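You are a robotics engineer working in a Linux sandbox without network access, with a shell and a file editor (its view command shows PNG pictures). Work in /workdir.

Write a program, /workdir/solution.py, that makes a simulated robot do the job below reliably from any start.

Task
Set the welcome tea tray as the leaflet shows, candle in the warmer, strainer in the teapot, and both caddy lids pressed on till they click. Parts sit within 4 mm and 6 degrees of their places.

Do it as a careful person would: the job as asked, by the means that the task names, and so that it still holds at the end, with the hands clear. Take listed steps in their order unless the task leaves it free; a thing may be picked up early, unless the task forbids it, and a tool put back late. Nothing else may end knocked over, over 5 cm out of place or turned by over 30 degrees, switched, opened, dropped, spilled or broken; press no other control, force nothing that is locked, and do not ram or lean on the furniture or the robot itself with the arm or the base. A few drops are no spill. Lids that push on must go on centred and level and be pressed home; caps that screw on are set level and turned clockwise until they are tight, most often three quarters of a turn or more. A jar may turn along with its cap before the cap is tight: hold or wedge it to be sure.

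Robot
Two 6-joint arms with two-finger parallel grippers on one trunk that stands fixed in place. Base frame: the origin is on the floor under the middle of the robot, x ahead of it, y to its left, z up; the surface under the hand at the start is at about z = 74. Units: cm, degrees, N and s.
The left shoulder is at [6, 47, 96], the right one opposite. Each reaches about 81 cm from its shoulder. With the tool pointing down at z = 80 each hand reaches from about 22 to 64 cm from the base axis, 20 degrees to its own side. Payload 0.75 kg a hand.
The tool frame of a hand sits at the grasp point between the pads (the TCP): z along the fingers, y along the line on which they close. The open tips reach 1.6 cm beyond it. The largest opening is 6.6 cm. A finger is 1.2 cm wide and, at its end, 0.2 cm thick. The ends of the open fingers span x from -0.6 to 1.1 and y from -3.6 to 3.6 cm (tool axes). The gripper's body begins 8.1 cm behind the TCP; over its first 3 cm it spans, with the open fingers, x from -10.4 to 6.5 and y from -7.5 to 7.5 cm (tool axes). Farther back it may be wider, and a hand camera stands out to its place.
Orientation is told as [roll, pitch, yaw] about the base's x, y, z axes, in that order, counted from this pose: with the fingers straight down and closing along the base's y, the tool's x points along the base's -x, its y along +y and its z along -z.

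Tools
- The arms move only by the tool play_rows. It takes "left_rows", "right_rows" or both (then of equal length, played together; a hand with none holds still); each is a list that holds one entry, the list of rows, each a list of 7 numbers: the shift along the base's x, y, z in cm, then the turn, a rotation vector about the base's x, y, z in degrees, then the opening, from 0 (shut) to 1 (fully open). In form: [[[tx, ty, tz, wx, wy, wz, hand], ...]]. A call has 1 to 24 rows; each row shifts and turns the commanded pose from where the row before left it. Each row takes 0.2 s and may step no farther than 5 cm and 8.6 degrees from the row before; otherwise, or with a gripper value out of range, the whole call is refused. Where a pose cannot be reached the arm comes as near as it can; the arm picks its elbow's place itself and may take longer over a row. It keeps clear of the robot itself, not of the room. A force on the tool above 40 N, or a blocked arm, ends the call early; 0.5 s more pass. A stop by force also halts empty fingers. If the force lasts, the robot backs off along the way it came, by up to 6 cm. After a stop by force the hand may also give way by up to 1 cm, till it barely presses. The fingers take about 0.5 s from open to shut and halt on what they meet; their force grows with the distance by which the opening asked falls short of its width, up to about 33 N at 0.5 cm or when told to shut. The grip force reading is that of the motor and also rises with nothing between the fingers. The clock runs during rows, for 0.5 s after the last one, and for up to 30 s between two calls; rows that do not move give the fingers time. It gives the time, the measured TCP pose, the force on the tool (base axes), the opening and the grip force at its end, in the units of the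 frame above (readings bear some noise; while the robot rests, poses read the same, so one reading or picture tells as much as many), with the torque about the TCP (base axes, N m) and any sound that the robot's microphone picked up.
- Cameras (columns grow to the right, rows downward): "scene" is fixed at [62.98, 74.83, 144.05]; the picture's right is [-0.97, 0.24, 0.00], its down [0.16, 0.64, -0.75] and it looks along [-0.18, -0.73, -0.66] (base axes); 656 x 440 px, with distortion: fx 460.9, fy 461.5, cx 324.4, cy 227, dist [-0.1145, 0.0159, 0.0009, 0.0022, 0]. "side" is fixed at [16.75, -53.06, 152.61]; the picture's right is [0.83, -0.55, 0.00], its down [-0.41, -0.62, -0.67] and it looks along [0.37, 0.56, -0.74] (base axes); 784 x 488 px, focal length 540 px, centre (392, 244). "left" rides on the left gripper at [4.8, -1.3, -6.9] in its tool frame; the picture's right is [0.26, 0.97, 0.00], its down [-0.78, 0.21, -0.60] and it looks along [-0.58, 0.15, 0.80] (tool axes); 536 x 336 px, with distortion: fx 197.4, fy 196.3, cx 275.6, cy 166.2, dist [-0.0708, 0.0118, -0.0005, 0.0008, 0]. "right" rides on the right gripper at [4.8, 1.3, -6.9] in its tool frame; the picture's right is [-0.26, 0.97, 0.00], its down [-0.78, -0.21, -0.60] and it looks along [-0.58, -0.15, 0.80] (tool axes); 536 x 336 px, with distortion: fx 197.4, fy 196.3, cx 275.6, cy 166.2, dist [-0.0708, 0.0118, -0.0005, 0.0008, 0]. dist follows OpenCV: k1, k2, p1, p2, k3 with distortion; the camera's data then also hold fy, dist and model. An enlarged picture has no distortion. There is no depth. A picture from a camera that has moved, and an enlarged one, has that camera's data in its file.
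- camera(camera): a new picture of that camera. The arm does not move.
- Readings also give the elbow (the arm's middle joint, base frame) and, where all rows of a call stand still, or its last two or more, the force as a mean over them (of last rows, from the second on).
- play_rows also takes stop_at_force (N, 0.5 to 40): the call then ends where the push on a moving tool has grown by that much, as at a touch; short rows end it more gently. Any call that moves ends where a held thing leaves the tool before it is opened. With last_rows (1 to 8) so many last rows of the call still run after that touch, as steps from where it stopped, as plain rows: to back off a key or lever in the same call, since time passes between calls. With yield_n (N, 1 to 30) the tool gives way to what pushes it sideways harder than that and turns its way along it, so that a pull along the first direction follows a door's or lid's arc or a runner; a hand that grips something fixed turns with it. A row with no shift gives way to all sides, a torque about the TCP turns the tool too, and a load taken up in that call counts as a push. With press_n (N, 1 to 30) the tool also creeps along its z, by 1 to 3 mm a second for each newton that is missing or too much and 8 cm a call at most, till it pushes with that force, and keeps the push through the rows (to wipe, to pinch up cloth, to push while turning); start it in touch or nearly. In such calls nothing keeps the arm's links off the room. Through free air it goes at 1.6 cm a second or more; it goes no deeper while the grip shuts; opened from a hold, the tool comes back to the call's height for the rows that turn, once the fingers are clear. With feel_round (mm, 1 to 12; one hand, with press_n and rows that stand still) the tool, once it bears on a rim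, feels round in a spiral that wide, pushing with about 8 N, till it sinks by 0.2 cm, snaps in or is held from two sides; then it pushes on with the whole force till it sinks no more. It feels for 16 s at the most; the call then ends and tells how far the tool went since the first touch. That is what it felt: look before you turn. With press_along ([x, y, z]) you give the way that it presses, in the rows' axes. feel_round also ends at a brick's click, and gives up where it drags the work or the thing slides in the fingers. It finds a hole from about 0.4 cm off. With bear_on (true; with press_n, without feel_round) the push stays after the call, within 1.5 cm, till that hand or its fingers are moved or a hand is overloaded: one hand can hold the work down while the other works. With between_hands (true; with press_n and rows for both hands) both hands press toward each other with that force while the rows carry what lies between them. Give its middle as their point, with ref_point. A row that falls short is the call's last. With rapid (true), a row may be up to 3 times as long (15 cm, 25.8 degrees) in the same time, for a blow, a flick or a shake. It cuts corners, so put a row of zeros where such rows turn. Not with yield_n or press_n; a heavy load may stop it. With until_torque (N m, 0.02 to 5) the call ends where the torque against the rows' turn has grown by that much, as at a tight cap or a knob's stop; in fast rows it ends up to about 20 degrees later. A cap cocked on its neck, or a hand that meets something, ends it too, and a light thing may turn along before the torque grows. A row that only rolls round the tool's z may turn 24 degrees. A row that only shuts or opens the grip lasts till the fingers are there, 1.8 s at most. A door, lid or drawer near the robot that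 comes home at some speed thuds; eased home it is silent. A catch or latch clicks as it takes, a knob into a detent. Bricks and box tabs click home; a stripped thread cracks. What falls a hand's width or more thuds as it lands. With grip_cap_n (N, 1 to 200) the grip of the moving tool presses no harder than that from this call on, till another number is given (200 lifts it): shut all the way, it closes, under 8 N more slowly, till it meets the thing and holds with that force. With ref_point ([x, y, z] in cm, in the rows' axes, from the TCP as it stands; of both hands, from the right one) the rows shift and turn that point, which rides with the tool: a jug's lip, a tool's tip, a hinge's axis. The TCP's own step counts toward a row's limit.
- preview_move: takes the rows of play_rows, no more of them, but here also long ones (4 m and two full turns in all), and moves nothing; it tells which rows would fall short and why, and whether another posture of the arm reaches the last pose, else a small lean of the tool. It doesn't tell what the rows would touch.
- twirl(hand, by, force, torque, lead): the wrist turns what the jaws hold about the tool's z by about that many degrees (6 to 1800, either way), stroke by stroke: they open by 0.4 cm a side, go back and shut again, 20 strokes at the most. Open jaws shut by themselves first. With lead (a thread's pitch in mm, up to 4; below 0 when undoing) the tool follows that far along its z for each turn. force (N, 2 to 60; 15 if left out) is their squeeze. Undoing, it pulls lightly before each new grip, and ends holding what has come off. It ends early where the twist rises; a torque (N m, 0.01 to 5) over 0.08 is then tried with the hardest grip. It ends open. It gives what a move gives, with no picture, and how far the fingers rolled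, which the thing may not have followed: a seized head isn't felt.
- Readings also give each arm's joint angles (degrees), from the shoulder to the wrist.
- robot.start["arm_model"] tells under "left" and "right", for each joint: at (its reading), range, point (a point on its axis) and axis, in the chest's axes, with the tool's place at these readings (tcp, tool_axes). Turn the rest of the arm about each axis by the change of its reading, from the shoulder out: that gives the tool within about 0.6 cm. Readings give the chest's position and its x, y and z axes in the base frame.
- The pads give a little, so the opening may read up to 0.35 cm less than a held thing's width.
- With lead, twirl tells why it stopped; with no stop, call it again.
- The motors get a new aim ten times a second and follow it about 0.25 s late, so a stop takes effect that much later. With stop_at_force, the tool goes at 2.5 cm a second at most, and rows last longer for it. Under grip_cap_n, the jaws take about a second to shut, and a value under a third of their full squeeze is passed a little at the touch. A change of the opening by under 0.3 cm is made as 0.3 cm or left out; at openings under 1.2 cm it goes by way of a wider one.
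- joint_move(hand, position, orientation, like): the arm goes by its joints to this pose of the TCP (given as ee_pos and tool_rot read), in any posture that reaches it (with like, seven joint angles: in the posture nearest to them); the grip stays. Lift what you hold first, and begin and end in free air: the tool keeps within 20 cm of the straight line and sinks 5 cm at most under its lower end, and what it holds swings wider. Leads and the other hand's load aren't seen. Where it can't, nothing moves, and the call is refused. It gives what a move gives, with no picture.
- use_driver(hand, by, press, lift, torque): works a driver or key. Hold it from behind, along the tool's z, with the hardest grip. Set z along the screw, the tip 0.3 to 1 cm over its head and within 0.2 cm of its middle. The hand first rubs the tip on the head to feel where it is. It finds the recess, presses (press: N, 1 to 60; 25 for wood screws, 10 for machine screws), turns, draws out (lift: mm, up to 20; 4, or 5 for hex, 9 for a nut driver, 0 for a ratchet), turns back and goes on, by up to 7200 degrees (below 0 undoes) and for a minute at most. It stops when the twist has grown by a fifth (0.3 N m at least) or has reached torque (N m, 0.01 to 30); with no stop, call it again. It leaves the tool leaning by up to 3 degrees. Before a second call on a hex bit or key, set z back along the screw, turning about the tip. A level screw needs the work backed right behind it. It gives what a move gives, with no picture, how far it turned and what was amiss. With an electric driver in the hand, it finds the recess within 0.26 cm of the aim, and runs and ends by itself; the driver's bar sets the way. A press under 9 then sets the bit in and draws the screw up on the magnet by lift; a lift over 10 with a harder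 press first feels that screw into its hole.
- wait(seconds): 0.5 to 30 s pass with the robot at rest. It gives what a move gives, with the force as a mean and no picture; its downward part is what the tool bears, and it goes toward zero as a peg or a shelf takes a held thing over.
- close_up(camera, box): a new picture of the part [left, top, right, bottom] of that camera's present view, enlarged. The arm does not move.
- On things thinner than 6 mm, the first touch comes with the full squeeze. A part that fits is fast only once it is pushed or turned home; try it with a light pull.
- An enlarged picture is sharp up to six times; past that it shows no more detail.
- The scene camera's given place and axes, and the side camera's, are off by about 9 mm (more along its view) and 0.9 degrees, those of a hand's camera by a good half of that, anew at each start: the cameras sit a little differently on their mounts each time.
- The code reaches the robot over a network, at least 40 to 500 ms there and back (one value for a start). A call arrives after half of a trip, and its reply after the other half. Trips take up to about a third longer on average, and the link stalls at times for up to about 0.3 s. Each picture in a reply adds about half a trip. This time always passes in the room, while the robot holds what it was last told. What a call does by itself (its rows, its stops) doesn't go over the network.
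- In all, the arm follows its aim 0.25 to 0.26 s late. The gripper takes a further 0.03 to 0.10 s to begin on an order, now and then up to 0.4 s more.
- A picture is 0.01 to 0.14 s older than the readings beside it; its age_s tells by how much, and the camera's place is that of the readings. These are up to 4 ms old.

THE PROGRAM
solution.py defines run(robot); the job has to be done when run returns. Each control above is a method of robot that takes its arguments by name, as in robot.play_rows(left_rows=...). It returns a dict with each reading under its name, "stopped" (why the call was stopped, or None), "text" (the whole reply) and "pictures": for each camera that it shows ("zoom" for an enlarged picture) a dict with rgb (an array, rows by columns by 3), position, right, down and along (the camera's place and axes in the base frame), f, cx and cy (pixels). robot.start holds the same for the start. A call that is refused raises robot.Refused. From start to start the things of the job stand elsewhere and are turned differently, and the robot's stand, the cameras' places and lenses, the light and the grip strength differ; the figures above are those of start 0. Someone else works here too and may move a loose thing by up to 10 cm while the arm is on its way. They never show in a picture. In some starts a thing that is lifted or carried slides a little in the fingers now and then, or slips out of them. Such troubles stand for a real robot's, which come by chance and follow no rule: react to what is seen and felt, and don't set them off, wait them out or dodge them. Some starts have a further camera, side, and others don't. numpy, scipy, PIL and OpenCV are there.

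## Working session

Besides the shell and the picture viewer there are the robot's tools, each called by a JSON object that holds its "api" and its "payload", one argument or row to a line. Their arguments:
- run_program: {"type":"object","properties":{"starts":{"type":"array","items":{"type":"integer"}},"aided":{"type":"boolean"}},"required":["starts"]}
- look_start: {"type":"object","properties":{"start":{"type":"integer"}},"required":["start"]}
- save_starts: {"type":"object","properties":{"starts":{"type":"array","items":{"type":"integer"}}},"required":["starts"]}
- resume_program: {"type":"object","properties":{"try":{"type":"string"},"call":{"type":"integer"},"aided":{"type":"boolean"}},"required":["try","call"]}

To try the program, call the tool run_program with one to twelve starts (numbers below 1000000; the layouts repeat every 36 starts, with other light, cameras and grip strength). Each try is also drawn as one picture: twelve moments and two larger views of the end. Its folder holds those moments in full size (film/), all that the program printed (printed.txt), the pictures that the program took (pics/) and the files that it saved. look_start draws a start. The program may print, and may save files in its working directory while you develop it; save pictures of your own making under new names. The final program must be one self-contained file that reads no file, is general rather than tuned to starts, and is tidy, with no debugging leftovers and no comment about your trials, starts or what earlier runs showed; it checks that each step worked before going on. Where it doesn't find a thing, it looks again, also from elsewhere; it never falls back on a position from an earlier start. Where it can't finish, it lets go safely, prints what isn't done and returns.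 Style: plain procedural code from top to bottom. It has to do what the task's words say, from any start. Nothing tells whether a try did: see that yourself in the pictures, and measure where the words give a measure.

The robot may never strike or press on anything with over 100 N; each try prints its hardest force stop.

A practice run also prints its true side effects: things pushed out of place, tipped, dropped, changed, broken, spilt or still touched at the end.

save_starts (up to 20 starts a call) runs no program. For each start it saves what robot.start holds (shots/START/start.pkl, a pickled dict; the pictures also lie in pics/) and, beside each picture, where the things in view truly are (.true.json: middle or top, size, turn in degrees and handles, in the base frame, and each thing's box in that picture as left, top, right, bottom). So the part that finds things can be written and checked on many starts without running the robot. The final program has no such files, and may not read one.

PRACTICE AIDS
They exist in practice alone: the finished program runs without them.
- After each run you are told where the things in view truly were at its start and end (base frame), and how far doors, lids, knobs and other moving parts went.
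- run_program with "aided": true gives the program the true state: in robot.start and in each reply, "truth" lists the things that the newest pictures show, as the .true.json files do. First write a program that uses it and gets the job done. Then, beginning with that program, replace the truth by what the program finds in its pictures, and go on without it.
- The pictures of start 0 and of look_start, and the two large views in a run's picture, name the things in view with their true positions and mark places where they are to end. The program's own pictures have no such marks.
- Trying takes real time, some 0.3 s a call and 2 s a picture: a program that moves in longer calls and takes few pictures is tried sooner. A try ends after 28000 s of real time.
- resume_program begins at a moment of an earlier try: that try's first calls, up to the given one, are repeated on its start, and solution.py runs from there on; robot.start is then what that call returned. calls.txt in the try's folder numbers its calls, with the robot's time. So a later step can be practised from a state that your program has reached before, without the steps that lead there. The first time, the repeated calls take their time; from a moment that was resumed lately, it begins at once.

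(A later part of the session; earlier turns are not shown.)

```bash
cd /workdir; cat src/d_arms.py src/e_world.py
```

```text
# ------------------------------------------------------------------ the arms
# The motors sag and stick, so each joint is told more than it is to go: ARMS keeps what it was last told ("aim"),
# where it reads ("q") and by how much it sags. "errors" are what the cameras tell about the readings: six joint
# offsets, and six numbers of slack in the tool's own frame.

HANDS = ("left", "right")
SIDE = {"left": -1, "right": 1}
SHOULDER = {"left": np.array([6.0, 47.0, 96.0]), "right": np.array([6.0, -47.0, 96.0])}
UPPER_ARM, BEND, FOREARM, HAND = np.hypot(30, 6), np.degrees(np.arctan2(6, 30)), 30.0, 20.0
LOWEST = np.array([-170, -100, 19, -170, 10, -170])
HIGHEST = np.array([170, 69.8, 170, 170, 122, 170])
SAG = np.array([0, 1.1, 0.6, 0, 0.1, 0])
STICK = np.array([0.22, 0.72, 0.42, 0.18, 0.18, 0.25])
DOWN = np.diag([-1.0, 1.0, -1.0])
TIP = np.array([0.43, 0, 1.6])
ARMS = {}


class Trouble(Exception):
    """A step did not go as planned."""


def arm_poses(hand, q):
    """The elbow's place and the tool's pose for joint angles."""
    waist = rot("z", SIDE[hand] * q[..., 0])
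    elbow = SHOULDER[hand] + (waist @ rot("y", q[..., 1] + BEND))[..., 2] * UPPER_ARM
    forearm = waist @ rot("y", q[..., 1] + q[..., 2])
    R = forearm @ rot("z", SIDE[hand] * q[..., 3]) @ rot("y", q[..., 4]) @ rot("z", SIDE[hand] * q[..., 5])
    return elbow, pose(R, elbow + forearm[..., 2] * FOREARM + R[..., 2] * HAND)


def joint_angles(hand, T):
    """Joint angles for tool poses; the arm is straight where a pose is too far."""
    x, y, z = np.moveaxis(T[..., :3, 3] - HAND * T[..., :3, 2] - SHOULDER[hand], -1, 0)
    elbow = np.arccos(np.clip((x * x + y * y + z * z - UPPER_ARM ** 2 - FOREARM ** 2) / (2 * UPPER_ARM * FOREARM), -1, 1))
    shoulder = np.arctan2(np.hypot(x, y), z) - np.arctan2(FOREARM * np.sin(elbow), UPPER_ARM + FOREARM * np.cos(elbow))
    waist, shoulder, elbow = np.degrees([np.arctan2(y, x), shoulder, elbow])
    M = (rot("z", waist) @ rot("y", shoulder + elbow)).swapaxes(-1, -2) @ T[..., :3, :3]
    twist, pitch, roll = np.degrees([np.arctan2(M[..., 1, 2], M[..., 0, 2]), np.arccos(np.clip(M[..., 2, 2], -1, 1)),
                                     np.arctan2(M[..., 2, 1], -M[..., 2, 0])])
    return np.stack([SIDE[hand] * waist, shoulder - BEND, elbow + BEND, SIDE[hand] * twist, pitch, SIDE[hand] * roll], -1)


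def true_tool(hand, q=None, errors=None):
    """Where the fingers truly are at these readings."""
    errors = ARMS[hand]["errors"] if errors is None else errors
    return arm_poses(hand, (ARMS[hand]["q"] if q is None else q) + errors[:6])[1] @ nudged(np.eye(4), errors[6:])


def readings_for(hand, T):
    """The readings at which the fingers truly have these poses."""
    errors = ARMS[hand]["errors"]
    return joint_angles(hand, T @ inverse(nudged(np.eye(4), errors[6:]))) - errors[:6]


def within_reach(hand, T):
    """Readings for the pose, or for the nearest one toward the shoulder that the arm can take."""
    back = unit((SHOULDER[hand] - T[:3, 3] + HAND * T[:3, 2]) * (1, 1, 0))
    q = readings_for(hand, pose(np.tile(T[:3, :3], (200, 1, 1)), T[:3, 3] + np.outer(np.arange(200) * 0.05, back)))
    return np.clip(q[np.argmax((q[:, 2] >= LOWEST[2]) & (q[:, 1] <= HIGHEST[1]))], LOWEST - 3, HIGHEST + 3)


def tool_pose(place, azimuth, tilt=0.0):
    """Fingers down, closing level, then tilted toward the azimuth. The camera is on the far side from it."""
    return pose(rot("z", azimuth) @ rot("y", -tilt) @ DOWN, place)


def take_readings(reply):
    for hand, arm in ARMS.items():
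        if hand + "_ee_pos" not in reply:
            continue
        R = Rotation.from_euler("xyz", reply[hand + "_tool_rot"], degrees=True).as_matrix() @ DOWN
        arm["read"], arm["width"] = pose(R, reply[hand + "_ee_pos"]), reply[hand + "_width"]
        q = np.delete(np.array(reply[hand + "_joint angles"], float), 2)
        poses = arm_poses(hand, q + np.vstack([np.zeros(6), 0.1 * np.eye(6)]))[1]
        weights = np.array([30, 30, 30, 8, 8, 8])
        J = np.array([difference(T, poses[0]) * 10 * weights for T in poses[1:]]).T
        arm["q"] = q + np.linalg.solve(J.T @ J + 100 * np.eye(6), J.T @ (difference(arm["read"], poses[0]) * weights))
    return reply


def eased(length):
    """Positions along a way, a step of 1 at the most, that speed up and slow down gently."""
    count = 2
    while True:
        k = np.arange(count)
        steps = np.minimum(1, np.minimum(0.2 + 0.3 * k, 0.06 + 0.1 * k[::-1] + 0.045 * k[::-1] ** 2))
        if steps.sum() >= length:
            return np.cumsum(steps) * length / steps.sum()
        count += 1


def rows_through(hand, aims, pace):
    """Rows that take the arm through these aims, in calls of at most 24, each with the aim at its end."""
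    fine = np.vstack([np.linspace(a, b, 8, endpoint=False) for a, b in zip(aims, aims[1:])] + [aims[-1]])
    poses = arm_poses(hand, fine)[1]
    shifts = np.linalg.norm(np.diff(poses[:, :3, 3], axis=0), axis=1)
    turns = Rotation.from_matrix(poses[1:, :3, :3] @ poses[:-1, :3, :3].swapaxes(1, 2)).magnitude()
    sizes = np.max([shifts / 4.3, np.degrees(turns) / 7.6, abs(np.diff(fine, axis=0)).max(1) / 12], 0)
    way = np.r_[0, np.cumsum(sizes / pace + 1e-9)]
    count = int(way[-1] / 19.5) + 1
    calls, last = [], poses[0]
    for k in range(count):
        marks = k * way[-1] / count + eased(way[-1] / count)
        q = np.array([np.interp(marks, way, fine[:, j]) for j in range(6)]).T
        rows = []
        for T in arm_poses(hand, q)[1]:
            rows.append(difference(T, last).tolist() + [ARMS[hand]["opening"]])
            last = T
        calls.append((rows, q[-1]))
    return calls


def play(robot, hand, rows, **options):
    reply = take_readings(robot.play_rows(**{hand + "_rows": [rows]}, **options))
    if reply["stopped"]:
        ARMS[hand]["aim"], ARMS[hand]["astray"] = ARMS[hand]["q"] - ARMS[hand]["sag"], True
    return reply


def move(robot, hand, way, pace=1.0, free=True):
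    """Takes the joints through these readings. Only a move through free air tells about the sag."""
    arm = ARMS[hand]
    start, lead, aims = arm["q"], arm["aim"] - arm["q"] + arm["sag"], [arm["aim"]]
    for before, q in zip([start] + list(way), way):
        moving = abs(q - before) > 0.02
        lead = np.where(moving, STICK * np.sign(q - before), lead)
        if before is start:
            aims.append(start - arm["sag"] + lead)
        aims.append(np.clip(q - arm["sag"] + lead, LOWEST - 4, HIGHEST + (4, 0.1, 4, 4, 4, 4)))
    for rows, aim in rows_through(hand, aims, pace):
        arm["aim"] = aim
        reply = play(robot, hand, rows)
        if reply["stopped"]:
            raise Trouble(f"the {hand} arm was stopped: {reply['stopped']}")
    if free:
        lag = arm["q"] - arm["aim"]
        followed = moving & ((arm["q"] - start) * np.sign(lead) > 0.03) | (abs(q - start) > 3)
        sag = np.where(followed, lag + lead.clip(-STICK, STICK), np.clip(arm["sag"], lag - STICK, lag + STICK))
        sag = np.where(moving & ~followed, lag + np.sign(lead) * (STICK - 0.1), sag)
        arm["sag"] = arm["sag"] + (sag - arm["sag"]) * np.clip(0.35 + abs(sag - arm["sag"]) / 2, 0, 0.85)
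    return reply


def straight_way(hand, start, goal):
    step = difference(goal, start)
    count = int(max(np.linalg.norm(step[:3]) / 1.5, np.linalg.norm(step[3:]) / 8)) + 1
    return [within_reach(hand, nudged(start, step * k / count)) for k in range(1, count + 1)]


def way_to(hand, goal, point):
    """A straight way that brings a point of the tool to its place in the goal; if short, with the wrist at rest."""
    q, place = ARMS[hand]["q"].copy(), apply(goal, point)
    if np.linalg.norm(apply(true_tool(hand), point) - place) < 2:
        for _ in range(4):
            places = apply(true_tool(hand, q + np.vstack([np.zeros(6), 0.1 * np.eye(6)[:3]])), point[None])[:, 0]
            J = (places[1:] - places[0]).T * 10
            q[:3] += np.linalg.solve(J.T @ J + 2e-4 * np.eye(3), J.T @ (place - places[0]))
        T = true_tool(hand, q)
        if (np.linalg.norm(difference(T, goal)[3:]) < 1.8 and np.linalg.norm(apply(T, point) - place) < 0.03
                and q[2] > LOWEST[2] - 3 and q[1] < HIGHEST[1] + 0.3):
            return [q]
    return straight_way(hand, true_tool(hand), goal)


def steer(robot, hand, goal, point, sideways=0.05, upward=0.12, tries=6):
    """Moves till the point of the tool reads as near to its place as asked. Gives what is left over."""
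    for attempt in range(tries + 1):
        miss = apply(true_tool(hand), point) - apply(goal, point)
        turn = np.linalg.norm(difference(true_tool(hand), goal)[3:])
        if attempt == tries or np.hypot(*miss[:2]) < sideways and abs(miss[2]) < upward and turn < 2.2:
            return miss
        move(robot, hand, way_to(hand, goal, point), 0.5)


def set_fingers(robot, hand, width, force=200):
    ARMS[hand]["opening"] = float(np.clip(width / OPEN, 0, 1))
    return play(robot, hand, [[0, 0, 0, 0, 0, 0, ARMS[hand]["opening"]]] * 2, grip_cap_n=force)


def go_by_joints(robot, hand, T):
    """A move to a pose that is given outright, so that the arm's aim is known again."""
    arm, q = ARMS[hand], joint_angles(hand, T)
    angles = Rotation.from_matrix(T[:3, :3] @ DOWN).as_euler("xyz", degrees=True)
    take_readings(robot.joint_move(hand=hand, position=T[:3, 3].tolist(), orientation=angles.tolist(),
                                   like=np.insert(q, 2, 0).tolist()))
    arm.update(aim=q, sag=SAG.copy(), astray=False)


# ------------------------------------------------------------------ what is known about the table
# One Kalman filter holds both arms' errors and the poses of all things, so each picture of a hand's camera
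# calibrates the arm and locates the things at once. A held thing is kept apart, as its pose in the tool.

KINDS = {"tray": "tray", "warmer": "warmer", "candle": "candle", "ring": "ring", "teapot": "teapot",
         "strainer": "strainer", "lid": "lid", "green": "caddy", "red": "caddy", "cap 1": "cap", "cap 2": "cap",
         "cup 1": "cup", "cup 2": "cup", "milk 1": "milk", "milk 2": "milk"}
SLOTS = {"left": slice(0, 12), "right": slice(12, 24)}
SLOTS.update({name: slice(24 + 6 * k, 30 + 6 * k) for k, name in enumerate(KINDS)})
OFFSETS = np.array([1.2, 1.2, 2.0, 2.5, 3.0, 3.0])
SLACK = np.array([0.14, 0.14, 0.12, 0.3, 0.3, 0.3])
THINGS, WORLD = {}, {}


def spread(sideways, upward, tilt, turn):
    return np.diag(np.square([sideways, sideways, upward, tilt, tilt, turn]))


def forget(name, doubt):
    WORLD["doubt"][SLOTS[name]] = 0
    WORLD["doubt"][:, SLOTS[name]] = 0
    WORLD["doubt"][SLOTS[name], SLOTS[name]] = doubt


def loosen(thing, sideways, upward=0.0, tilt=0.0, turn=0.0):
    slot = SLOTS[thing["name"]]
    WORLD["doubt"][slot, slot] += spread(sideways, upward, tilt, turn if thing["kind"] in ("tray", "teapot") else 0)


def put_on_map(name, T, sideways=0.3, upward=0.01, tilt=0.05):
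    thing = THINGS.setdefault(name, {"name": name, "kind": KINDS[name]})
    thing.update(pose=T, misses=0, held=False)
    forget(name, spread(sideways, upward, tilt, 10 * sideways if name in ("tray", "teapot") else 0.01))
    return thing


def standing(*but):
    return [thing for thing in THINGS.values() if not thing["held"] and not any(thing is other for other in but)]


def camera_pose(view, errors=None):
    return true_tool(view["hand"], view["q"], errors) @ ARMS[view["hand"]]["mount"]


def take_view(robot, hand):
    view = make_view(robot.camera(camera=hand)["pictures"][hand])
    view.update(hand=hand, tool=ARMS[hand]["read"])
    return view


def prepare(view):
    arm = ARMS[view["hand"]]
    view["q"] = joint_angles(view["hand"], view["read"] @ inverse(arm["read mount"]))
    view["pose"] = camera_pose(view)
    draw_fingers(view, arm["mount"], arm["width"])
    return view


def calibrate_mount(hand, views):
    """Finds where the camera sits, as read and in truth, from pictures in which the open fingers stay put."""
    mounts = np.median([inverse(view["tool"]) @ view["read"] for view in views], 0)
    read = pose(Rotation.from_matrix(mounts[:3, :3]).as_matrix(), mounts[:3, 3])
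    view = {key: views[0][key] for key in ("rgb", "f", "scale", "centre", "dist")}
    view.update(pose=read, log=np.median([each["log"] for each in views], 0),
                fingers=np.full_like(views[0]["fingers"], FAR))
    fingers, doubt = [{"name": "fingers", "kind": "fingers", "pose": np.eye(4)}], spread(0.35, 0.45, 0.35, 0.35)
    search(view, view, fingers, fingers, doubt, 2000)
    fit_edges(view, fingers, fingers, [view], [read], doubt, (3, 2, 2))
    ARMS[hand].update({"read mount": read, "mount": view["pose"]})


def agreement(found):
    """The share of all edge points that were found."""
    return sum(share * count for share, count in found.values()) / (sum(count for _, count in found.values()) + 10)


def observe(view, tries=500):
    """Takes one view into the filter. Gives each shown thing's share of edges found, and their number."""
    arm, slot = ARMS[view["hand"]], SLOTS[view["hand"]]
    way = difference(view["read"], arm.get("last look", np.eye(4)))
    keep = 0.97 * np.exp(-np.linalg.norm(way[:3]) / 12 - np.linalg.norm(way[3:]) / 40)
    S, slack = WORLD["doubt"], slice(slot.start + 6, slot.stop)
    arm["last look"] = view["read"]
    arm["errors"][6:] *= keep
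    S[slack] *= keep
    S[:, slack] *= keep
    S[slack, slack] += np.diag((1 - keep ** 2) * SLACK ** 2)
    view["pose"] = camera_pose(view)
    eye = view["pose"][:3, 3]
    near = [thing for thing in standing() if np.linalg.norm(thing["pose"][:3, 3] - eye) < 55]
    for thing in THINGS.values():
        if thing["held"]:
            thing["pose"] = true_tool(view["hand"], view["q"]) @ thing["grip"]
    blocking = near + [thing for thing in THINGS.values() if thing["held"]]
    shown = [thing for thing in near if not thing["misses"] and len(outline(view, thing, [], 8.0)[0]) > 3]
    if not shown:
        return {}
    H = np.zeros((6 + 6 * len(shown), len(S)))
    H[:6, slot] = np.array([difference(camera_pose(view, arm["errors"] + 0.01 * e), view["pose"]) * 100
                            for e in np.eye(12)]).T
    for k, thing in enumerate(shown):
        loosen(thing, 0.012, 0.004, 0.02, 0.03)
        H[6 + 6 * k:12 + 6 * k, SLOTS[thing["name"]]] = np.eye(6)
    loose, before = [view] + shown, H @ S @ H.T
    expected = [item["pose"] for item in loose]
    search(view, view, shown, blocking, before[:6, :6] + spread(0.1, 0.1, 0.1, 0.1), tries)
    after, found = fit_edges(view, shown, blocking, loose, expected, before)
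    step = np.concatenate([difference(item["pose"], T) for item, T in zip(loose, expected)])
    if agreement(found) < 0.4:
        for item, T in zip(loose, expected):
            item["pose"] = T
        return found
    gain = np.linalg.solve(before, H @ S).T
    for hand in HANDS:
        ARMS[hand]["errors"] += gain[SLOTS[hand]] @ step
    for thing in standing(*shown):
        thing["pose"] = nudged(thing["pose"], gain[SLOTS[thing["name"]]] @ step)
    S -= gain @ (before - after) @ gain.T
    S[:] = (S + S.T) / 2
    return found


def refit(view, thing, doubt, tries=0):
    """Fits one thing to a view whose pose is taken as known. Gives the share of its edges that were found."""
    things, expected = list(THINGS.values()), thing["pose"]
    if tries:
        search(view, thing, [thing], things, doubt, tries)
    found = fit_edges(view, [thing], things, [thing], [expected], doubt, (4, 2) if tries else (7, 4, 2))[1]
    return agreement(found)
```

```bash
cd /workdir; cat src/f_find.py src/g_plan.py
```

```text
# ------------------------------------------------------------------ finding things afresh

AREA = np.array([(22.0, -60.0), (88.0, 52.0)])
# The circles (radius, height) by which a kind of thing is spotted.
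CIRCLES = {"warmer": [(4.59, 4.2), (4.24, 4.2)], "teapot": [(3.0, 7.4), (2.56, 7.4)],
           "ring": [(4.6, 0.9), (1.98, 0.9)], "cup": [(2.89, 5.1), (2.59, 5.1)], "strainer": [(3.0, 4.2), (2.19, 5.1)],
           "caddy": [(1.99, 6.0)], "lid": [(2.7, 0.9)], "cap": [(2.3, 1.6)], "milk": [(1.82, 2.5)],
           "candle": [(1.89, 1.6)]}
# Where on a thing to take its colour (radius, height), and that colour beside the table's, in logarithms:
# red less green, blue less green, brightness.
COLOURS = {"warmer": ([(1, 0.4), (3, 0.8), (4.59, 2), (4.22, 3)], (-0.16, -0.01, -0.1)),
           "teapot": ([(4.66, 4.75), (4.15, 5.82), (2.8, 7.4)], (-0.17, 0.0, 0.1)),
           "ring": ([(2.5, 0.87), (4, 0.87)], (-0.04, 0.09, 0.1)),
           "cup": ([(2.75, 5.2), (2.78, 3.5), (2.55, 4.4)], (-0.03, 0.05, 0.25)),
           "strainer": ([(2.35, 2), (2.3, 5), (2.75, 4.18), (2.19, 4)], (-0.03, 0.09, 0.1)),
           "green": ([(2.19, 0.7), (2.19, 4.1)], (-0.4, -0.26, -0.9)),
           "red": ([(2.19, 0.7), (2.19, 4.1)], (0.7, 0.0, -0.9)),
           "lid": ([(1.7, 1.31), (2.3, 1.13)], (-0.17, 0.01, 0.25)),
           "cap": ([(0.8, 1.6), (1.7, 1.6)], (0.17, -0.62, -0.2)),
           "milk": ([(1.2, 2.5), (1.5, 2.5)], (-0.4, 0.5, -0.15)),
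           "candle": ([(0.8, 1.6), (1.4, 1.6)], (-0.02, 0.04, 0.55))}


def grid(area, cell, height):
    x, y = np.meshgrid(np.arange(area[0, 0], area[1, 0], cell), np.arange(area[0, 1], area[1, 1], cell), indexing="ij")
    return np.stack([x, y, np.full_like(x, height)], -1).astype(np.float32)


def colours_at(view, points):
    """Colours beside the table's, and which of the points are in sight."""
    pixels = project(view, points)
    r, g, b = np.moveaxis(np.log(lookup(view["rgb"], pixels) + np.float32(8)), -1, 0)
    colours = np.stack([r - g, b - g, (r + g + b) / 3], -1) - ARMS[view["hand"]].get("table", 0)
    return colours, in_sight(view, points, pixels)


def learn_table_colour(hand, views):
    ARMS[hand]["table"] = 0
    samples = [colours_at(view, grid(np.array([(30, -42), (72, 42)]), 1.0, TABLE)) for view in views]
    ARMS[hand]["table"] = np.median(np.vstack([colours[seen] for colours, seen in samples]), 0)


@functools.cache
def tray_templates():
    x, y = np.mgrid[-19:19.1:0.8, -19:19.1:0.8] - 0.1
    templates = []
    for yaw in range(0, 360, 6):
        u, v = np.moveaxis(np.stack([x, y], -1) @ rot("z", yaw)[:2, :2], -1, 0)
        out = np.maximum(abs(u) - TRAY_HALF[0], abs(v) - TRAY_HALF[1])
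        floor = np.any([np.hypot(u - a, v - b) < r for name, (a, b, r) in RECESSES.items() if KINDS[name] != "caddy"], 0)
        wood, cork = (out < 0) - 1.5 * ((out > 0) & (out < 2.5)), (out < 0) * (floor - 0.25)
        templates.append((yaw, np.dstack([wood, 2 * cork]).astype(np.float32) / float((out < 0).sum())))
    return templates


def spot_tray(view):
    """The likeliest pose of the tray in this view, by its brown wood and the cork in its recesses, and a score."""
    points = grid(AREA + [(-19, -19), (19, 19)], 0.8, TABLE + TRAY_DECK)
    colours, seen = colours_at(view, points)
    wood = np.clip(colours[..., 0] / 0.07 - 0.8, 0, 1) * seen
    cork = wood * np.clip(colours[..., 2] / 0.2 + 1.6, 0, 1)
    image, best = np.dstack([wood - 0.4 * seen, cork]).astype(np.float32), (-1, None)
    for yaw, template in tray_templates():
        _, score, _, (j, i) = cv2.minMaxLoc(cv2.matchTemplate(image, template, cv2.TM_CCORR))
        if score > best[0]:
            best = score, upright(*points[i + 24, j + 24, :2], yaw=yaw)
    return best


def edge_field(views, points):
    """Edge directions in a level plane as doubled angles, summed over the views, and how many views see each point."""
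    field, count = np.zeros(points.shape[:2] + (2,), np.float32), np.zeros(points.shape[:2], np.float32)
    for view in views:
        pixels = project(view, points)
        steep = unit(view["pose"][:3, 3].astype(np.float32) - points)[..., 2]
        seen = cv2.erode(in_sight(view, points, pixels).astype(np.float32), np.ones((3, 3))) * steep ** 2
        image = cv2.GaussianBlur(lookup(view["log"], pixels), (0, 0), 0.6)
        gx, gy = cv2.Sobel(image, -1, 0, 1) / 8, cv2.Sobel(image, -1, 1, 0) / 8
        xx, yy, xy = (np.einsum("ijk,ijk->ij", a, b) for a, b in ((gx, gx), (gy, gy), (gx, gy)))
        field += np.dstack([xx - yy, 2 * xy]) * (seen / (xx + yy + 0.035 ** 2))[..., None]
        count += seen
    return field, count


def circle_spots(views, kinds, area, floor, cell=0.22):
    """For each kind the places, best first, where the views show its circles."""
    fields, spots = {}, {}
    for kind in kinds:
        score = 0
        for radius, height in CIRCLES[kind]:
            points = grid(area, cell, floor + height)
            if height not in fields:
                fields[height] = edge_field(views, points)
            field, count = fields[height]
            x, y = np.mgrid[-25:26, -25:26] * cell
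            band, angle = np.exp(-0.5 * ((np.hypot(x, y) - radius) / 0.12) ** 2), 2 * np.arctan2(y, x)
            band /= band.sum()
            match = sum(cv2.filter2D(field[..., k], -1, band * wave(angle)) for k, wave in enumerate((np.cos, np.sin)))
            score = score + match / (cv2.filter2D(count, -1, band) + 0.25) / len(CIRCLES[kind])
        peaks = np.argwhere((score == cv2.dilate(score, np.ones((9, 9)))) & (score > 0.15))
        peaks = sorted(peaks, key=lambda peak: -score[tuple(peak)])[:14]
        spots[kind] = [(float(score[tuple(peak)]), points[tuple(peak)][:2]) for peak in peaks]
    return spots


def colour_match(views, thing):
    """From 1 where the thing's place has its colour down to 0."""
    probes, colour = COLOURS.get(thing["name"]) or COLOURS[thing["kind"]]
    points = np.vstack([circle(0, 0, z, r, 0.5)[0] for r, z in probes])
    points, taken = apply(thing["pose"], points), []
    for view in views:
        colours, seen = colours_at(view, points)
        if seen.any():
            taken.append(colours[seen][~hidden(points[seen], view["pose"][:3, 3], [thing])])
    if sum(map(len, taken)) < 5:
        return 0.0
    miss = np.vstack(taken) - colour
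    tolerance = 0.045 + 0.3 * np.hypot(*colour[:2])
    return float(np.exp(-0.5 * ((miss[:, :2] ** 2).sum(1) / tolerance ** 2 + (miss[:, 2] / 0.5) ** 2)).mean())


def teapot_turn(views, T):
    """T turned so that handle and spout lie where the views show green and their edges."""
    middles = np.vstack([along(np.array(a), np.array(b), 0.3) for tube in TUBES for a, b in zip(tube, tube[1:])])
    middles = middles[abs(middles[:, 0]) > 5.2]
    turns = T @ pose(rot("z", np.arange(0, 360, 2.0)))
    points, score = apply(turns, np.c_[middles[:, 0], np.zeros(len(middles)), middles[:, 1]]), 0
    body = {"kind": "teapot", "pose": T}
    for view in views:
        colours, seen = colours_at(view, points)
        green = np.exp(-0.5 * ((colours[..., :2] - COLOURS["teapot"][1][:2]) ** 2).sum(-1) / 0.07 ** 2)
        score = score + np.where(seen, green, 0.4).mean(1)
    return turns[np.argmax(score)]


def overlaps(thing, others):
    own = section(thing["kind"])[:, 0].max()
    for other in others:
        if other["kind"] == "tray":
            local = apply(inverse(other["pose"]), thing["pose"][:3, 3])
            if local[2] < 0.3 and (abs(local[:2]) < np.add(TRAY_HALF, own - 0.8)).all():
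                return True
        elif np.linalg.norm((thing["pose"] - other["pose"])[:2, 3]) < own + section(other["kind"])[:, 0].max() - 0.9:
            return True
    return False


def spot_things(views, names, area=AREA, floor=TABLE):
    """Looks for these things standing on a level. Gives the poses of those that the views show."""
    spots, guesses = circle_spots(views, {KINDS[name] for name in names}, area, floor), []
    others = [thing for thing in standing() if thing["name"] not in names]
    for name in names:
        for score, (x, y) in spots[KINDS[name]]:
            guess = {"name": name, "kind": KINDS[name], "pose": upright(x, y, floor)}
            if not overlaps(guess, others):
                guesses.append((score * colour_match(views, guess) ** 0.5, guess))
    chosen = {}
    for score, guess in sorted(guesses, key=lambda pair: -pair[0]):
        if score > 0.17 and guess["name"] not in chosen and not overlaps(guess, chosen.values()):
            chosen[guess["name"]] = dict(guess, score=score)
    if "teapot" in chosen:
        chosen["teapot"]["pose"] = teapot_turn(views, chosen["teapot"]["pose"])
    return chosen


def map_clutter(views):
    """Marks where something other than the job's things stands: no view shows bare table there."""
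    points = grid(AREA, 0.5, TABLE)
    bare, seen_by = np.zeros(points.shape[:2]), np.zeros(points.shape[:2])
    for view in views:
        colours, seen = colours_at(view, points)
        seen &= unit(view["pose"][:3, 3] - points)[..., 2] > 0.5
        bare += seen & (np.hypot(colours[..., 0], colours[..., 1]) < 0.06) & (abs(colours[..., 2] + 0.2) < 0.5)
        seen_by += seen
    taken = bare < 0.12 * seen_by + 0.5
    front = np.argmax((~taken).mean(1) > 0.4)
    for thing in standing():
        local = apply(inverse(thing["pose"]), points)
        taken &= np.min([distance(thing["kind"], local + UP * z) for z in np.arange(0.3, 8)], 0) > 1.3
        taken &= np.hypot(local[..., 0], local[..., 1]) > (5 if thing["kind"] == "teapot" else 0)
        taken &= np.hypot(local[..., 0], local[..., 1]) > extent(thing["kind"])[0] * (thing["kind"] not in ("tray", "teapot"))
    taken[:front + 3] = False
    taken = cv2.morphologyEx(taken.astype(np.uint8), cv2.MORPH_OPEN, np.ones((2, 2), np.uint8))
    taken = cv2.morphologyEx(taken, cv2.MORPH_CLOSE, np.ones((5, 5), np.uint8))
    WORLD.update(clutter=cv2.distanceTransform(1 - taken, cv2.DIST_L2, 5) * 0.5 - 0.5, front=float(points[front, 0, 0]))


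# ------------------------------------------------------------------ planning grips and ways

# How a thing is taken: how far beside its axis (a wall is pinched), the fingertips' height over its foot, its width
# there, the opening on the way, the squeeze, and the hand's greatest tilt.
Grip = collections.namedtuple("Grip", "beside height width opening squeeze tilt")
GRIPS = {"warmer": Grip(4.4, 2.6, 0.37, 2.6, 200, 36), "candle": Grip(0, 0.8, 3.78, 5.2, 15, 42),
         "ring": Grip(3.22, 1.0, 0.25, 1.8, 200, 36), "teapot": Grip(0, 6.85, 6.0, 6.6, 200, 42),
         "strainer": Grip(0, 4.3, 4.92, 6.2, 20, 48), "lid": Grip(0, 1.9, 1.6, 3.4, 25, 48),
         "caddy": Grip(0, 3.4, 4.38, 6.0, 20, 54), "cap": Grip(0, 0.45, 4.7, 6.2, 15, 54),
         "cup": Grip(0, 3.7, 5.75, 6.6, 20, 54), "milk": Grip(0, 1.4, 3.6, 5.0, 7, 54)}
PAD = np.array([0.55, 0, 1.3])
TILTS, AZIMUTHS = np.arange(0, 55, 6.0), np.arange(0, 360, 10.0)
LET_GO = 0.7
CLUTTER_HEIGHT = 9.0


@functools.cache
def grip_poses(kind):
    """The tool's poses in the thing's frame, by side, tilt and azimuth."""
    grip = GRIPS[kind]
    sides = (1, -1) if grip.beside else (0,)
    side, tilt, azimuth = np.meshgrid(sides, TILTS[TILTS <= grip.tilt], AZIMUTHS, indexing="ij")
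    R = rot("z", azimuth) @ rot("y", -tilt) @ DOWN
    height = grip.height + R[..., 2, :] @ (PAD - (FINGER[0, 2], 0, FINGER[0, 0]))
    return pose(R, (side * grip.beside)[..., None] * R[..., 1] + height[..., None] * UP - R @ PAD)


def room(points, things, reach=5.0):
    """How far points are from the table, the clutter and these things, up to the reach."""
    cells = (points[..., 1::-1] - AREA[0, ::-1]) / 0.5
    clutter = np.maximum(lookup(WORLD["clutter"], cells), points[..., 2] - TABLE - CLUTTER_HEIGHT)
    gaps = np.minimum(np.minimum(points[..., 2] - TABLE, clutter), reach)
    for thing in things:
        radius, height = extent(thing["kind"])
        x, y, z = thing["pose"][:3, 3]
        near = (abs(points[..., 0] - x) < radius + reach) & (abs(points[..., 1] - y) < radius + reach)
        near &= points[..., 2] < z + height + reach
        if near.any():
            gap = distance(thing["kind"], apply(inverse(thing["pose"]), points[near]), True)
            gaps[near] = np.minimum(gaps[near], gap)
    return gaps


def finger_points(width):
    corners = finger_sections(np.array([1.6, 1.0, 0.3, -0.4, -1.1, -1.9, -2.7, -3.6, -4.7, -6, -7.2]), width)
    return np.concatenate([corners, (corners + np.roll(corners, 1, 2)) / 2], 2).reshape(-1, 3)


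def body_room(hand, tools, things):
    """How far hand and forearm stay from everything at these poses of the tool."""
    elbows = arm_poses(hand, joint_angles(hand, tools))[0]
    wrists = tools[:, :3, 3] - HAND * tools[:, :3, 2]
    forearms = wrists[:, None] + np.linspace(0.15, 1, 6)[:, None] * (elbows - wrists)[:, None]
    balls = np.concatenate([apply(tools, BALLS[:, :3]), forearms], 1)
    return (room(balls, things, 7.0) - np.r_[BALLS[:, 3], [3.5] * 6]).min(1)


def posture_costs(hand, tools):
    """Low where the joints are well within their ranges and the arm is not stretched; infinite out of reach."""
    q = readings_for(hand, tools)
    spare = (UPPER_ARM + FOREARM) * (1 - np.cos(np.radians(q[..., 2] - BEND).clip(0) / 2))
    limits = np.minimum(q - LOWEST, HIGHEST - q)[..., [1, 3, 4, 5]].min(-1)
    costs = 1.2 / (spare + 0.1) + 3 / np.maximum(limits, 0.1) + (q[..., 3] / 70) ** 2 + (q[..., 5] / 170) ** 2
    return np.where((spare > 0.25) & (limits > 1) & (q[..., 2] < 135), costs, np.inf)


def grip_costs(hand, thing, T, width, lift):
    """What each way of holding the thing costs, were it at the pose T and to be lifted straight from there."""
    tools = T @ grip_poses(thing["kind"])
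    tilts = TILTS[:tools.shape[1], None] / GRIPS[thing["kind"]].tilt
    costs = (posture_costs(hand, tools) + posture_costs(hand, raised(tools, lift))) / 2 + tilts ** 2
    able, others = np.isfinite(costs), standing(thing)
    if able.any():
        fingers = room(apply(tools[able], finger_points(width)[16:]), others, 1.5).min(1)
        tips = room(apply(tools[able], finger_points(width)[[0, 1, 2, 3, 88, 89, 90, 91]]), others, 1.5).min(1)
        body = body_room(hand, tools[able], others + [dict(thing, pose=T)])
        gaps = np.minimum(np.minimum(fingers, tips + 0.3), body / 2 - 0.1)
        costs[able] += np.where(gaps > 0.04, 0.5 / np.maximum(gaps, 0.04), np.inf)
    return costs


def free_spots(thing, count=14):
    """Bare places on the table, clear of everything else, where the thing can be set down for a new grip."""
    points = grid(np.array([(WORLD["front"], -38), (72, 38)]), 1.5, TABLE + 1.0).reshape(-1, 3).astype(float)
    flat = [dict(other, pose=raised(other["pose"], TABLE - other["pose"][2, 3])) for other in standing(thing)]
    gaps = np.min([distance(other["kind"], apply(inverse(other["pose"]), points), True) for other in flat], 0)
    gaps = np.minimum(gaps, lookup(WORLD["clutter"], (points[:, 1::-1] - AREA[0, ::-1]) / 0.5))
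    gaps = np.minimum(gaps, points[:, 0] - WORLD["front"] - 0.5) - extent(thing["kind"])[0]
    reaches = np.array([np.linalg.norm(points[:, :2] - SHOULDER[hand][:2], axis=1) for hand in HANDS])
    spots = []
    for reach in (reaches.max(0), reaches[0], reaches[1]):
        worth = np.where(gaps > 0.8, np.minimum(gaps, 4) - np.maximum(reach - 50, 0) / 4, -np.inf)
        for _ in range(count // 3 + 1):
            if np.isfinite(worth.max()):
                best = points[np.argmax(worth)]
                worth[np.linalg.norm(points - best, axis=1) < 4] = -np.inf
                if not any(np.array_equal(best[:2], T[:2, 3]) for T in spots):
                    spots.append(upright(*best[:2]))
    return spots


def best_leg(kind, before, after):
    """The cheapest grip for both ends: its cost and its index at each end. Round things may turn on the way."""
    if kind == "teapot":
        index = np.unravel_index(np.argmin(before + after), before.shape)
        return (before + after)[index], index, index
    sums = before.min(2) + after.min(2)
    index = np.unravel_index(np.argmin(sums), sums.shape)
    return sums[index], index + (before[index].argmin(),), index + (after[index].argmin(),)


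def plan_leg(thing, place, rise):
    """The next leg of a thing's way to its place: straight there, or to a free spot for a better grip."""
    kind, grip = thing["kind"], GRIPS[thing["kind"]]
    start, shut = levelled(thing["pose"]), min(grip.width + LET_GO, OPEN)
    before = {hand: grip_costs(hand, thing, start, grip.opening, 2.0) for hand in HANDS}
    after = {hand: grip_costs(hand, thing, place, shut, rise + 0.5) for hand in HANDS}
    legs = [(*best_leg(kind, before[hand], after[hand]), hand, place) for hand in HANDS]
    floor = min(before[hand].min() for hand in HANDS) + min(after[hand].min() for hand in HANDS)
    if min(leg[0] for leg in legs) > floor + 5:
        for spot in free_spots(thing):
            between = {hand: grip_costs(hand, thing, spot, grip.opening, 2.0) for hand in HANDS}
            for turn in range(len(AZIMUTHS)) if kind == "teapot" else (0,):
                turned = {hand: np.roll(between[hand], -turn, 2) for hand in HANDS}
                rest = min(best_leg(kind, turned[hand], after[hand])[0] for hand in HANDS) + 2.5
                for hand in HANDS:
                    cost, first, second = best_leg(kind, before[hand], turned[hand])
                    legs.append((cost + rest, first, second, hand, spot @ pose(rot("z", AZIMUTHS[turn]))))
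    cost, first, second, hand, end = min(legs, key=lambda leg: leg[0])
    turn = pose(rot("z", AZIMUTHS[second[2]] - AZIMUTHS[first[2]]))
    return {"cost": cost, "hand": hand, "grip": grip_poses(kind)[first], "end": end @ turn, "final": end is place}


def carried_points(hand):
    """Points on the fingers, and on the underside of what they hold, in the tool's frame."""
    points = [finger_points(max(ARMS[hand]["width"], ARMS[hand]["opening"] * OPEN))[::2]]
    for thing in THINGS.values():
        if thing["held"]:
            radius, height = extent(thing["kind"])
            rings = [(radius, 2.0), (radius / 2, 0)] if thing["kind"] == "teapot" else [(radius, 0), (radius / 2, 0)]
            points += [apply(thing["grip"], circle(0, 0, z, r, 1.2)[0]) for r, z in rings]
    return np.vstack(points)


def way_over(hand, goal):
    """Straight up, across at the lowest level that is clear, and straight down to the goal."""
    start, points = true_tool(hand), carried_points(hand)
    for level in np.arange(min(start[2, 3], goal[2, 3]), 110, 1.5):
        ends = [raised(T, max(level - T[2, 3], 0)) for T in (start, goal)]
        first, last = (within_reach(hand, T) for T in ends)
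        across = np.linspace(first, last, int(abs(last - first).max() / 2) + 2)
        tools = true_tool(hand, across)
        if min(room(apply(tools, points), standing()).min(), body_room(hand, tools, standing()).min()) > 2.4:
            break
    up = straight_way(hand, start, ends[0]) if level > start[2, 3] else []
    down = straight_way(hand, ends[1], goal) if level > goal[2, 3] else []
    return up + list(np.linspace(first, last, 12)[1:]) + down
```

```bash
cd /workdir; cat src/h_survey.py src/i_hands.py src/j_task.py; cat t_plan.py t_plan2.py lay.py mont.py
```

```text
# ------------------------------------------------------------------ the first look round

# Where a hand looks from: bearing from its shoulder toward the middle, distance, height, tilt, turn.
PARKED = (0, 32, 102, -10, 0)
LOOKOUTS = [(16, 58, 98, 10, 30), (28, 60, 98, 15, -30), (44, 58, 98, 10, 10), (46, 40, 102, -15, -30),
            (30, 42, 100, -10, 50), (20, 33, 100, -15, 0)]


def lookout(hand, bearing, reach, height, tilt, turn):
    place = SHOULDER[hand] + rot("z", SIDE[hand] * bearing) @ (reach, 0, height - SHOULDER[hand][2])
    return tool_pose(place, SIDE[hand] * (bearing + turn), tilt)


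def walk_round(robot, hand):
    """Takes a picture from each lookout and parks the arm."""
    views = []
    for numbers in LOOKOUTS + [PARKED]:
        move(robot, hand, [joint_angles(hand, lookout(hand, *numbers))])
        views.append(take_view(robot, hand))
    return views


def start_up(robot):
    WORLD["doubt"] = np.eye(24 + 6 * len(KINDS))
    for hand in HANDS:
        ARMS[hand] = {"errors": np.zeros(12), "opening": 1.0, "parked": True}
    for hand in HANDS:
        go_by_joints(robot, hand, lookout(hand, *PARKED))


def calibrate(views):
    """Finds the tray and, from how it shows in the views, the errors of both arms."""
    for hand in HANDS:
        own = [view for view in views if view["hand"] == hand]
        calibrate_mount(hand, own)
        learn_table_colour(hand, [prepare(view) for view in own])
    spotted = sorted(((spot_tray(view), view) for view in views), key=lambda pair: -pair[0][0])
    T = spotted[0][0][1]
    for tries in (4000, 1000):
        tray = put_on_map("tray", T, 2.0 if tries > 1000 else 0.5)
        for hand in HANDS:
            forget(hand, np.diag(np.r_[OFFSETS, SLACK] ** 2))
        for (score, _), view in spotted:
            if score > 0.25:
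                observe(view, tries)
        T = tray["pose"]


def map_things(views):
    """Finds the things that are not on the map yet, and refines everything with them."""
    for _ in range(2):
        missing = [name for name in KINDS if name not in THINGS]
        if missing:
            for name, guess in spot_things(views, missing).items():
                put_on_map(name, guess["pose"])
            for view in views:
                observe(view)
    map_clutter(views)


# ------------------------------------------------------------------ taking and setting down

def look(robot, hand):
    """Takes a picture into the filter, and finds how a held thing sits in the fingers."""
    view = prepare(take_view(robot, hand))
    view["found"] = observe(view)
    view["pose"], tool = camera_pose(view), true_tool(hand, view["q"])
    for thing in THINGS.values():
        if thing["held"]:
            thing["pose"] = tool @ thing["grip"]
            lever = thing["pose"][:3, 3] - apply(tool, PAD)
            J = np.block([[tool[:3, :3], np.radians(np.cross(tool[:3, :3].T, lever).T)], [np.zeros((3, 3)), tool[:3, :3]]])
            share = refit(view, thing, J @ np.diag(np.square([0.2, 0.06, 0.2, 2.5, 4.0, 2.5])) @ J.T, 400)
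            note("   in hand %.2f" % share, difference(inverse(tool) @ thing["pose"], thing["grip"]))  #D
            if share > 0.4:
                thing["grip"] = inverse(tool) @ thing["pose"]
    snapshot(view)  #D
    return view


def locate(robot, hand, thing):
    """Looks whether the thing is where the map has it, and corrects small shifts."""
    view = look(robot, hand)
    before, turn = thing["pose"], 6 if thing["kind"] == "teapot" else 0.01
    doubt = spread(0.5, 0.3, 5, turn) if thing.get("askew") else spread(0.5, 0.02, 0.1, turn)
    share = refit(view, thing, doubt, 600)
    after, thing["pose"] = thing["pose"], before
    step = difference(after, before)
    note("   locate %.2f" % share, step)  #D
    if share > 0.45 and (np.linalg.norm(step[:3]) > 0.2 or np.linalg.norm(step[3:]) > 2):
        thing["pose"] = after
        forget(thing["name"], doubt / 6)
        observe(view)
    return share > 0.45


def travel(robot, hand, goal, pace=1.0):
    for other in HANDS:
        if other != hand and not ARMS[other]["parked"]:
            park(robot, other)
    ARMS[hand]["parked"] = False
    if ARMS[hand]["astray"]:
        move(robot, hand, straight_way(hand, true_tool(hand), raised(true_tool(hand), 4)))
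        go_by_joints(robot, hand, arm_poses(hand, ARMS[hand]["aim"])[1])
    move(robot, hand, way_over(hand, goal), pace)


def park(robot, hand):
    ARMS[hand]["opening"] = 1.0
    move(robot, hand, way_over(hand, lookout(hand, *PARKED)))
    ARMS[hand]["parked"] = True


def take(robot, hand, thing, grip):
    """Takes the thing with this grip. False if it is not where the map has it."""
    rule = GRIPS[thing["kind"]]
    over = extent(thing["kind"])[1] - rule.height
    ARMS[hand]["opening"] = rule.opening / OPEN
    travel(robot, hand, raised(levelled(thing["pose"]) @ grip, over + 2.5))
    if not locate(robot, hand, thing):
        return False
    steer(robot, hand, raised(thing["pose"] @ grip, over + 0.5), PAD, 0.17, 0.35, 3)
    miss = steer(robot, hand, thing["pose"] @ grip, PAD, 0.2, 0.15, 3)
    if not locate(robot, hand, thing):
        move(robot, hand, straight_way(hand, true_tool(hand), raised(true_tool(hand), over + 2.5)))
        return False
    miss = steer(robot, hand, thing["pose"] @ grip, PAD, 0.22, 0.17, 3)
    held = inverse(true_tool(hand)) @ thing["pose"]
    set_fingers(robot, hand, 0, rule.squeeze)
    note("   grip miss", miss, "width", ARMS[hand]["width"])  #D
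    held[1, 3] = inverse(grip)[1, 3] + (held[1, :3] - inverse(grip)[1, :3]) @ -apply(grip, PAD)
    thing.update(grip=held, held=True, askew=False)
    return True


def let_go(robot, hand, thing):
    rule = GRIPS[thing["kind"]]
    T = true_tool(hand) @ thing["grip"]
    set_fingers(robot, hand, ARMS[hand]["width"] + 0.2 + LET_GO)
    put_on_map(thing["name"], T, 0.2, 0.25, 3.0)
    over = extent(thing["kind"])[1] - rule.height
    move(robot, hand, straight_way(hand, true_tool(hand), raised(true_tool(hand), over + 2.5)), 0.5)


def lower(robot, hand, thing, place, rise):
    """Lowers the held thing onto its place. Gives how far above it the thing has stayed."""
    goal, foot = place @ inverse(thing["grip"]), thing["grip"][:3, 3]
    miss = steer(robot, hand, raised(goal, rise + 0.35), foot, 0.08, 0.2, 3)
    move(robot, hand, way_to(hand, raised(goal, -0.15), foot), 0.3, free=False)
    left = apply(true_tool(hand), foot) - place[:3, 3]
    note("   lower from", miss, "left", left)  #D
    return left[2]


def set_down(robot, hand, thing, support, on, rise):
    """Carries the held thing to the pose "on" the support and lets go of it there."""
    def place():
        return on if support is None else levelled(support["pose"]) @ on

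    move(robot, hand, straight_way(hand, true_tool(hand), raised(true_tool(hand), 2.0)), 0.4)
    travel(robot, hand, raised(place(), rise + 2.0) @ inverse(thing["grip"]), 0.8)
    look(robot, hand)
    if support is not None:
        steer(robot, hand, raised(place(), rise + 0.8) @ inverse(thing["grip"]), thing["grip"][:3, 3], 0.2, 0.3, 1)
        look(robot, hand)
    for attempt in range(3):
        left = lower(robot, hand, thing, place(), rise)
        look(robot, hand)
        if left > 0.25 and support is not None:
            reply = play(robot, hand, [[0, 0, 0, 0, 0, 0, 0]] * 2, press_n=4, press_along=[0, 0, -1], feel_round=3)
            ARMS[hand].update(aim=ARMS[hand]["q"] - ARMS[hand]["sag"], astray=True)
            left = (true_tool(hand) @ thing["grip"] - place())[2, 3]
            note("   felt", reply["stopped"], [l for l in reply["text"].split("\n") if not l.startswith(("left", "right", "chest"))], left)  #D
            look(robot, hand)
        break
    if thing["kind"] == "cap" and support is not None:
        reply = play(robot, hand, [[0, 0, 0, 0, 0, 0, 0]] * 20, press_n=20, press_along=[0, 0, -1])
        ARMS[hand].update(aim=ARMS[hand]["q"] - ARMS[hand]["sag"], astray=True)
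        note("   pressed", reply["stopped"], reply["text"], (true_tool(hand) @ thing["grip"] - place())[:3, 3])  #D
        look(robot, hand)
    let_go(robot, hand, thing)
    look(robot, hand)
    miss = difference(thing["pose"], place())
    note("   let go", miss, "lean %.1f" % lean(thing["pose"]))  #D
    if lean(thing["pose"]) < 3 and miss[2] < 0.25:
        put_on_map(thing["name"], raised(levelled(thing["pose"]), -miss[2]), 0.06)
    else:
        thing["askew"] = True


# ------------------------------------------------------------------ the job

# For each place: what it is on, how high over that thing's foot, and how high the rim is that leads into it.
SEATS = {name: ("tray", TRAY_FLOOR, TRAY_DECK - TRAY_FLOOR) for name in RECESSES}
SEATS.update({"candle": ("warmer", 0.4, 0.4), "ring": ("warmer", 3.5, 0.7), "teapot": ("ring", 0.87, 0.83),
              "strainer": ("teapot", 3.4, 4.0), "lid": ("strainer", 4.3, 0.7),
              "cap 1": ("green", 4.75, 1.25), "cap 2": ("red", 4.75, 1.25)})
STEPS = [["warmer"], ["candle"], ["ring"], ["teapot"], ["strainer"], ["lid"], ["green", "red"], ["cap 1", "cap 2"],
         ["cup 1", "cup 2"], ["milk 1", "milk 2"]]
HANDLE_TURN = -60.0


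def place_of(name):
    support, height, _ = SEATS[name]
    x, y = RECESSES[name][:2] if name in RECESSES else (0, 0)
    place = apply(levelled(THINGS[support]["pose"]), np.array([x, y, height]))
    return upright(*place, heading(THINGS["tray"]["pose"][:, 0]) + HANDLE_TURN)


def bring(robot, name):
    thing, (support, _, rise) = THINGS[name], SEATS[name]
    for _ in range(4):
        leg = plan_leg(thing, place_of(name), rise)
        note(name, leg["hand"], "cost %.1f" % leg["cost"], "tilt %.0f" % (180 - lean(leg["grip"])), leg["final"], leg["end"][:3, 3])  #D
        if not np.isfinite(leg["cost"]):
            return False
        if not take(robot, leg["hand"], thing, leg["grip"]):
            return False
        if leg["final"]:
            set_down(robot, leg["hand"], thing, THINGS[support], inverse(levelled(THINGS[support]["pose"])) @ leg["end"], rise)
            return True
        set_down(robot, leg["hand"], thing, None, leg["end"], 0.0)
    return False


def run(robot):
    start_up(robot)
    views = walk_round(robot, "left") + walk_round(robot, "right")
    calibrate(views)
    map_things(views)
    for view in views: snapshot(view)  #D
    for step in STEPS:
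        for name in step:
            try:
                bring(robot, name)
            except Trouble as trouble:
                print(trouble)
                return
from dev import *
def setup(s):
    THINGS.clear(); WORLD.clear(); WORLD["doubt"]=np.eye(24+6*len(KINDS))
    for h in HANDS: ARMS[h]={"errors":np.zeros(12),"opening":1.0,"width":6.6}
    for t in truth(s): put_on_map(t['name'],t['pose'])
    WORLD['clutter']=np.full((132,224),20,np.float32); WORLD['front']=27.
SEAT={"candle":("warmer",.4,.4),"ring":("warmer",3.5,.7),"teapot":("ring",.87,.83),"strainer":("teapot",3.4,4),"lid":("strainer",4.3,.7),"cap 1":("green",4.75,1.25),"cap 2":("red",4.75,1.25)}
def place(n):
    tr=THINGS['tray']['pose']
    if n in RECESSES: return tr@upright(*RECESSES[n][:2],TRAY_FLOOR),.74
    s,z,r=SEAT[n]; T=raised(THINGS[s]['pose'],z)
    if n=='teapot': T[:3,:3]=tr[:3,:3]@rot('z',-60)
    return T,r
for s in map(int,sys.argv[1:]):
    setup(s); out=[]; t0=time.process_time()
    for n in ["warmer","candle","ring","teapot","strainer","lid","green","red","cap 1","cap 2","cup 1","cup 2","milk 1","milk 2"]:
        t=THINGS[n]; o=n+':'
        for k in range(3):
            P,r=place(n); L=plan_leg(t,P,r)
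            if n=='candle' and L['cost']>14:
                L2=plan_leg(t,raised(P,.45),0); o+='^'; L=L2
            tilt=np.degrees(np.arccos(-L['grip'][2,2]))
            o+='%s%d/%.0f '%(L['hand'][0].upper(),round(tilt),L['cost'])
            if not np.isfinite(L['cost']): t['pose']=P; break
            t['pose']=L['end']
            if L['final']: t['pose']=P; break
        out.append(o)
    print(s,'%.0fs'%(time.process_time()-t0),''.join(out),flush=True)
import sys; args=sys.argv[1:]; sys.argv=sys.argv[:1]
exec(open('t_plan.py').read())
ORDER=["warmer","candle","ring","teapot","strainer","lid","green","red","cap 1","cap 2","cup 1","cup 2","milk 1","milk 2"]
for a in args:
    s,n=a.split(':'); n=n.replace('_',' '); setup(int(s))
    for m in ORDER[:ORDER.index(n)]: THINGS[m]['pose']=place(m)[0]
    t=THINGS[n]; g=GRIPS[t['kind']]; P,r=place(n)
    if n=='candle': P=raised(P,.45); r=0
    for tag,T,w,l in(('from',t['pose'],g.opening,2),('to',P,min(g.width+LET_GO,OPEN),r+.5)):
        for h in HANDS:
            d=np.linalg.norm(T[:2,3]-SHOULDER[h][:2])
            if d>80: continue
            tools=T@grip_poses(t['kind']); pc=posture_costs(h,tools); c=grip_costs(h,t,T,w,l)
            print(a,tag,h,T[:3,3],'d %.1f'%d,'posture',pc.min((0,2)).round(0),'all',c.min((0,2)).round(0))
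    print('   tray',THINGS['tray']['pose'][:2,3],heading(THINGS['tray']['pose'][:,0]).round(),'warmer',THINGS['warmer']['pose'][:2,3])
import json,glob,pickle,numpy as np
def things(s):
    T=[]
    for f in sorted(glob.glob(f'shots/{s}/pics/*.true.json')):
        for t in json.load(open(f))['things']:
            if not any(t['name']==u['name'] and np.allclose(t['centre'],u['centre']) for u in T): T.append(t)
    return T
if __name__=='__main__':
  import collections
  D=collections.defaultdict(list)
  for s in range(36):
    T=things(s); d=pickle.load(open(f'shots/{s}/start.pkl','rb'))
    tr=[t for t in T if t['name']=='welcome tea tray'][0]; tp=[t for t in T if t['name']=='green teapot'][0]
    print(s,len(T),tr['centre'],tr['yaw'],'pot',tp['centre'],tp['yaw'],d['pictures']['scene']['position'],d['pictures']['side']['position'] if 'side' in d['pictures'] else None, d['left_ee_pos'],d['right_ee_pos'],d['chest position'])
    for t in T: D[t['name']].append(t['centre']+t['size']+[t['yaw']])
  for k,v in D.items():
    v=np.array(v); print(k,len(v),v.min(0),v.max(0))
import sys
from PIL import Image, ImageDraw
def mont(files,out,cols=3,w=None,labels=None):
    ims=[Image.open(f).convert('RGB') if isinstance(f,str) else f for f in files]
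    if w: ims=[i.resize((w,int(i.height*w/i.width)),Image.LANCZOS) for i in ims]
    W=max(i.width for i in ims);H=max(i.height for i in ims)
    rows=(len(ims)+cols-1)//cols
    M=Image.new('RGB',(W*cols,H*rows))
    d=ImageDraw.Draw(M)
    for k,i in enumerate(ims):
        M.paste(i,((k%cols)*W,(k//cols)*H))
        l=labels[k] if labels else (files[k] if isinstance(files[k],str) else str(k))
        d.text(((k%cols)*W+3,(k//cols)*H+3),l,fill=(255,255,0))
    M.save(out)
if __name__=='__main__':
    mont(sys.argv[4:],sys.argv[1],int(sys.argv[2]),int(sys.argv[3]) or None)
```

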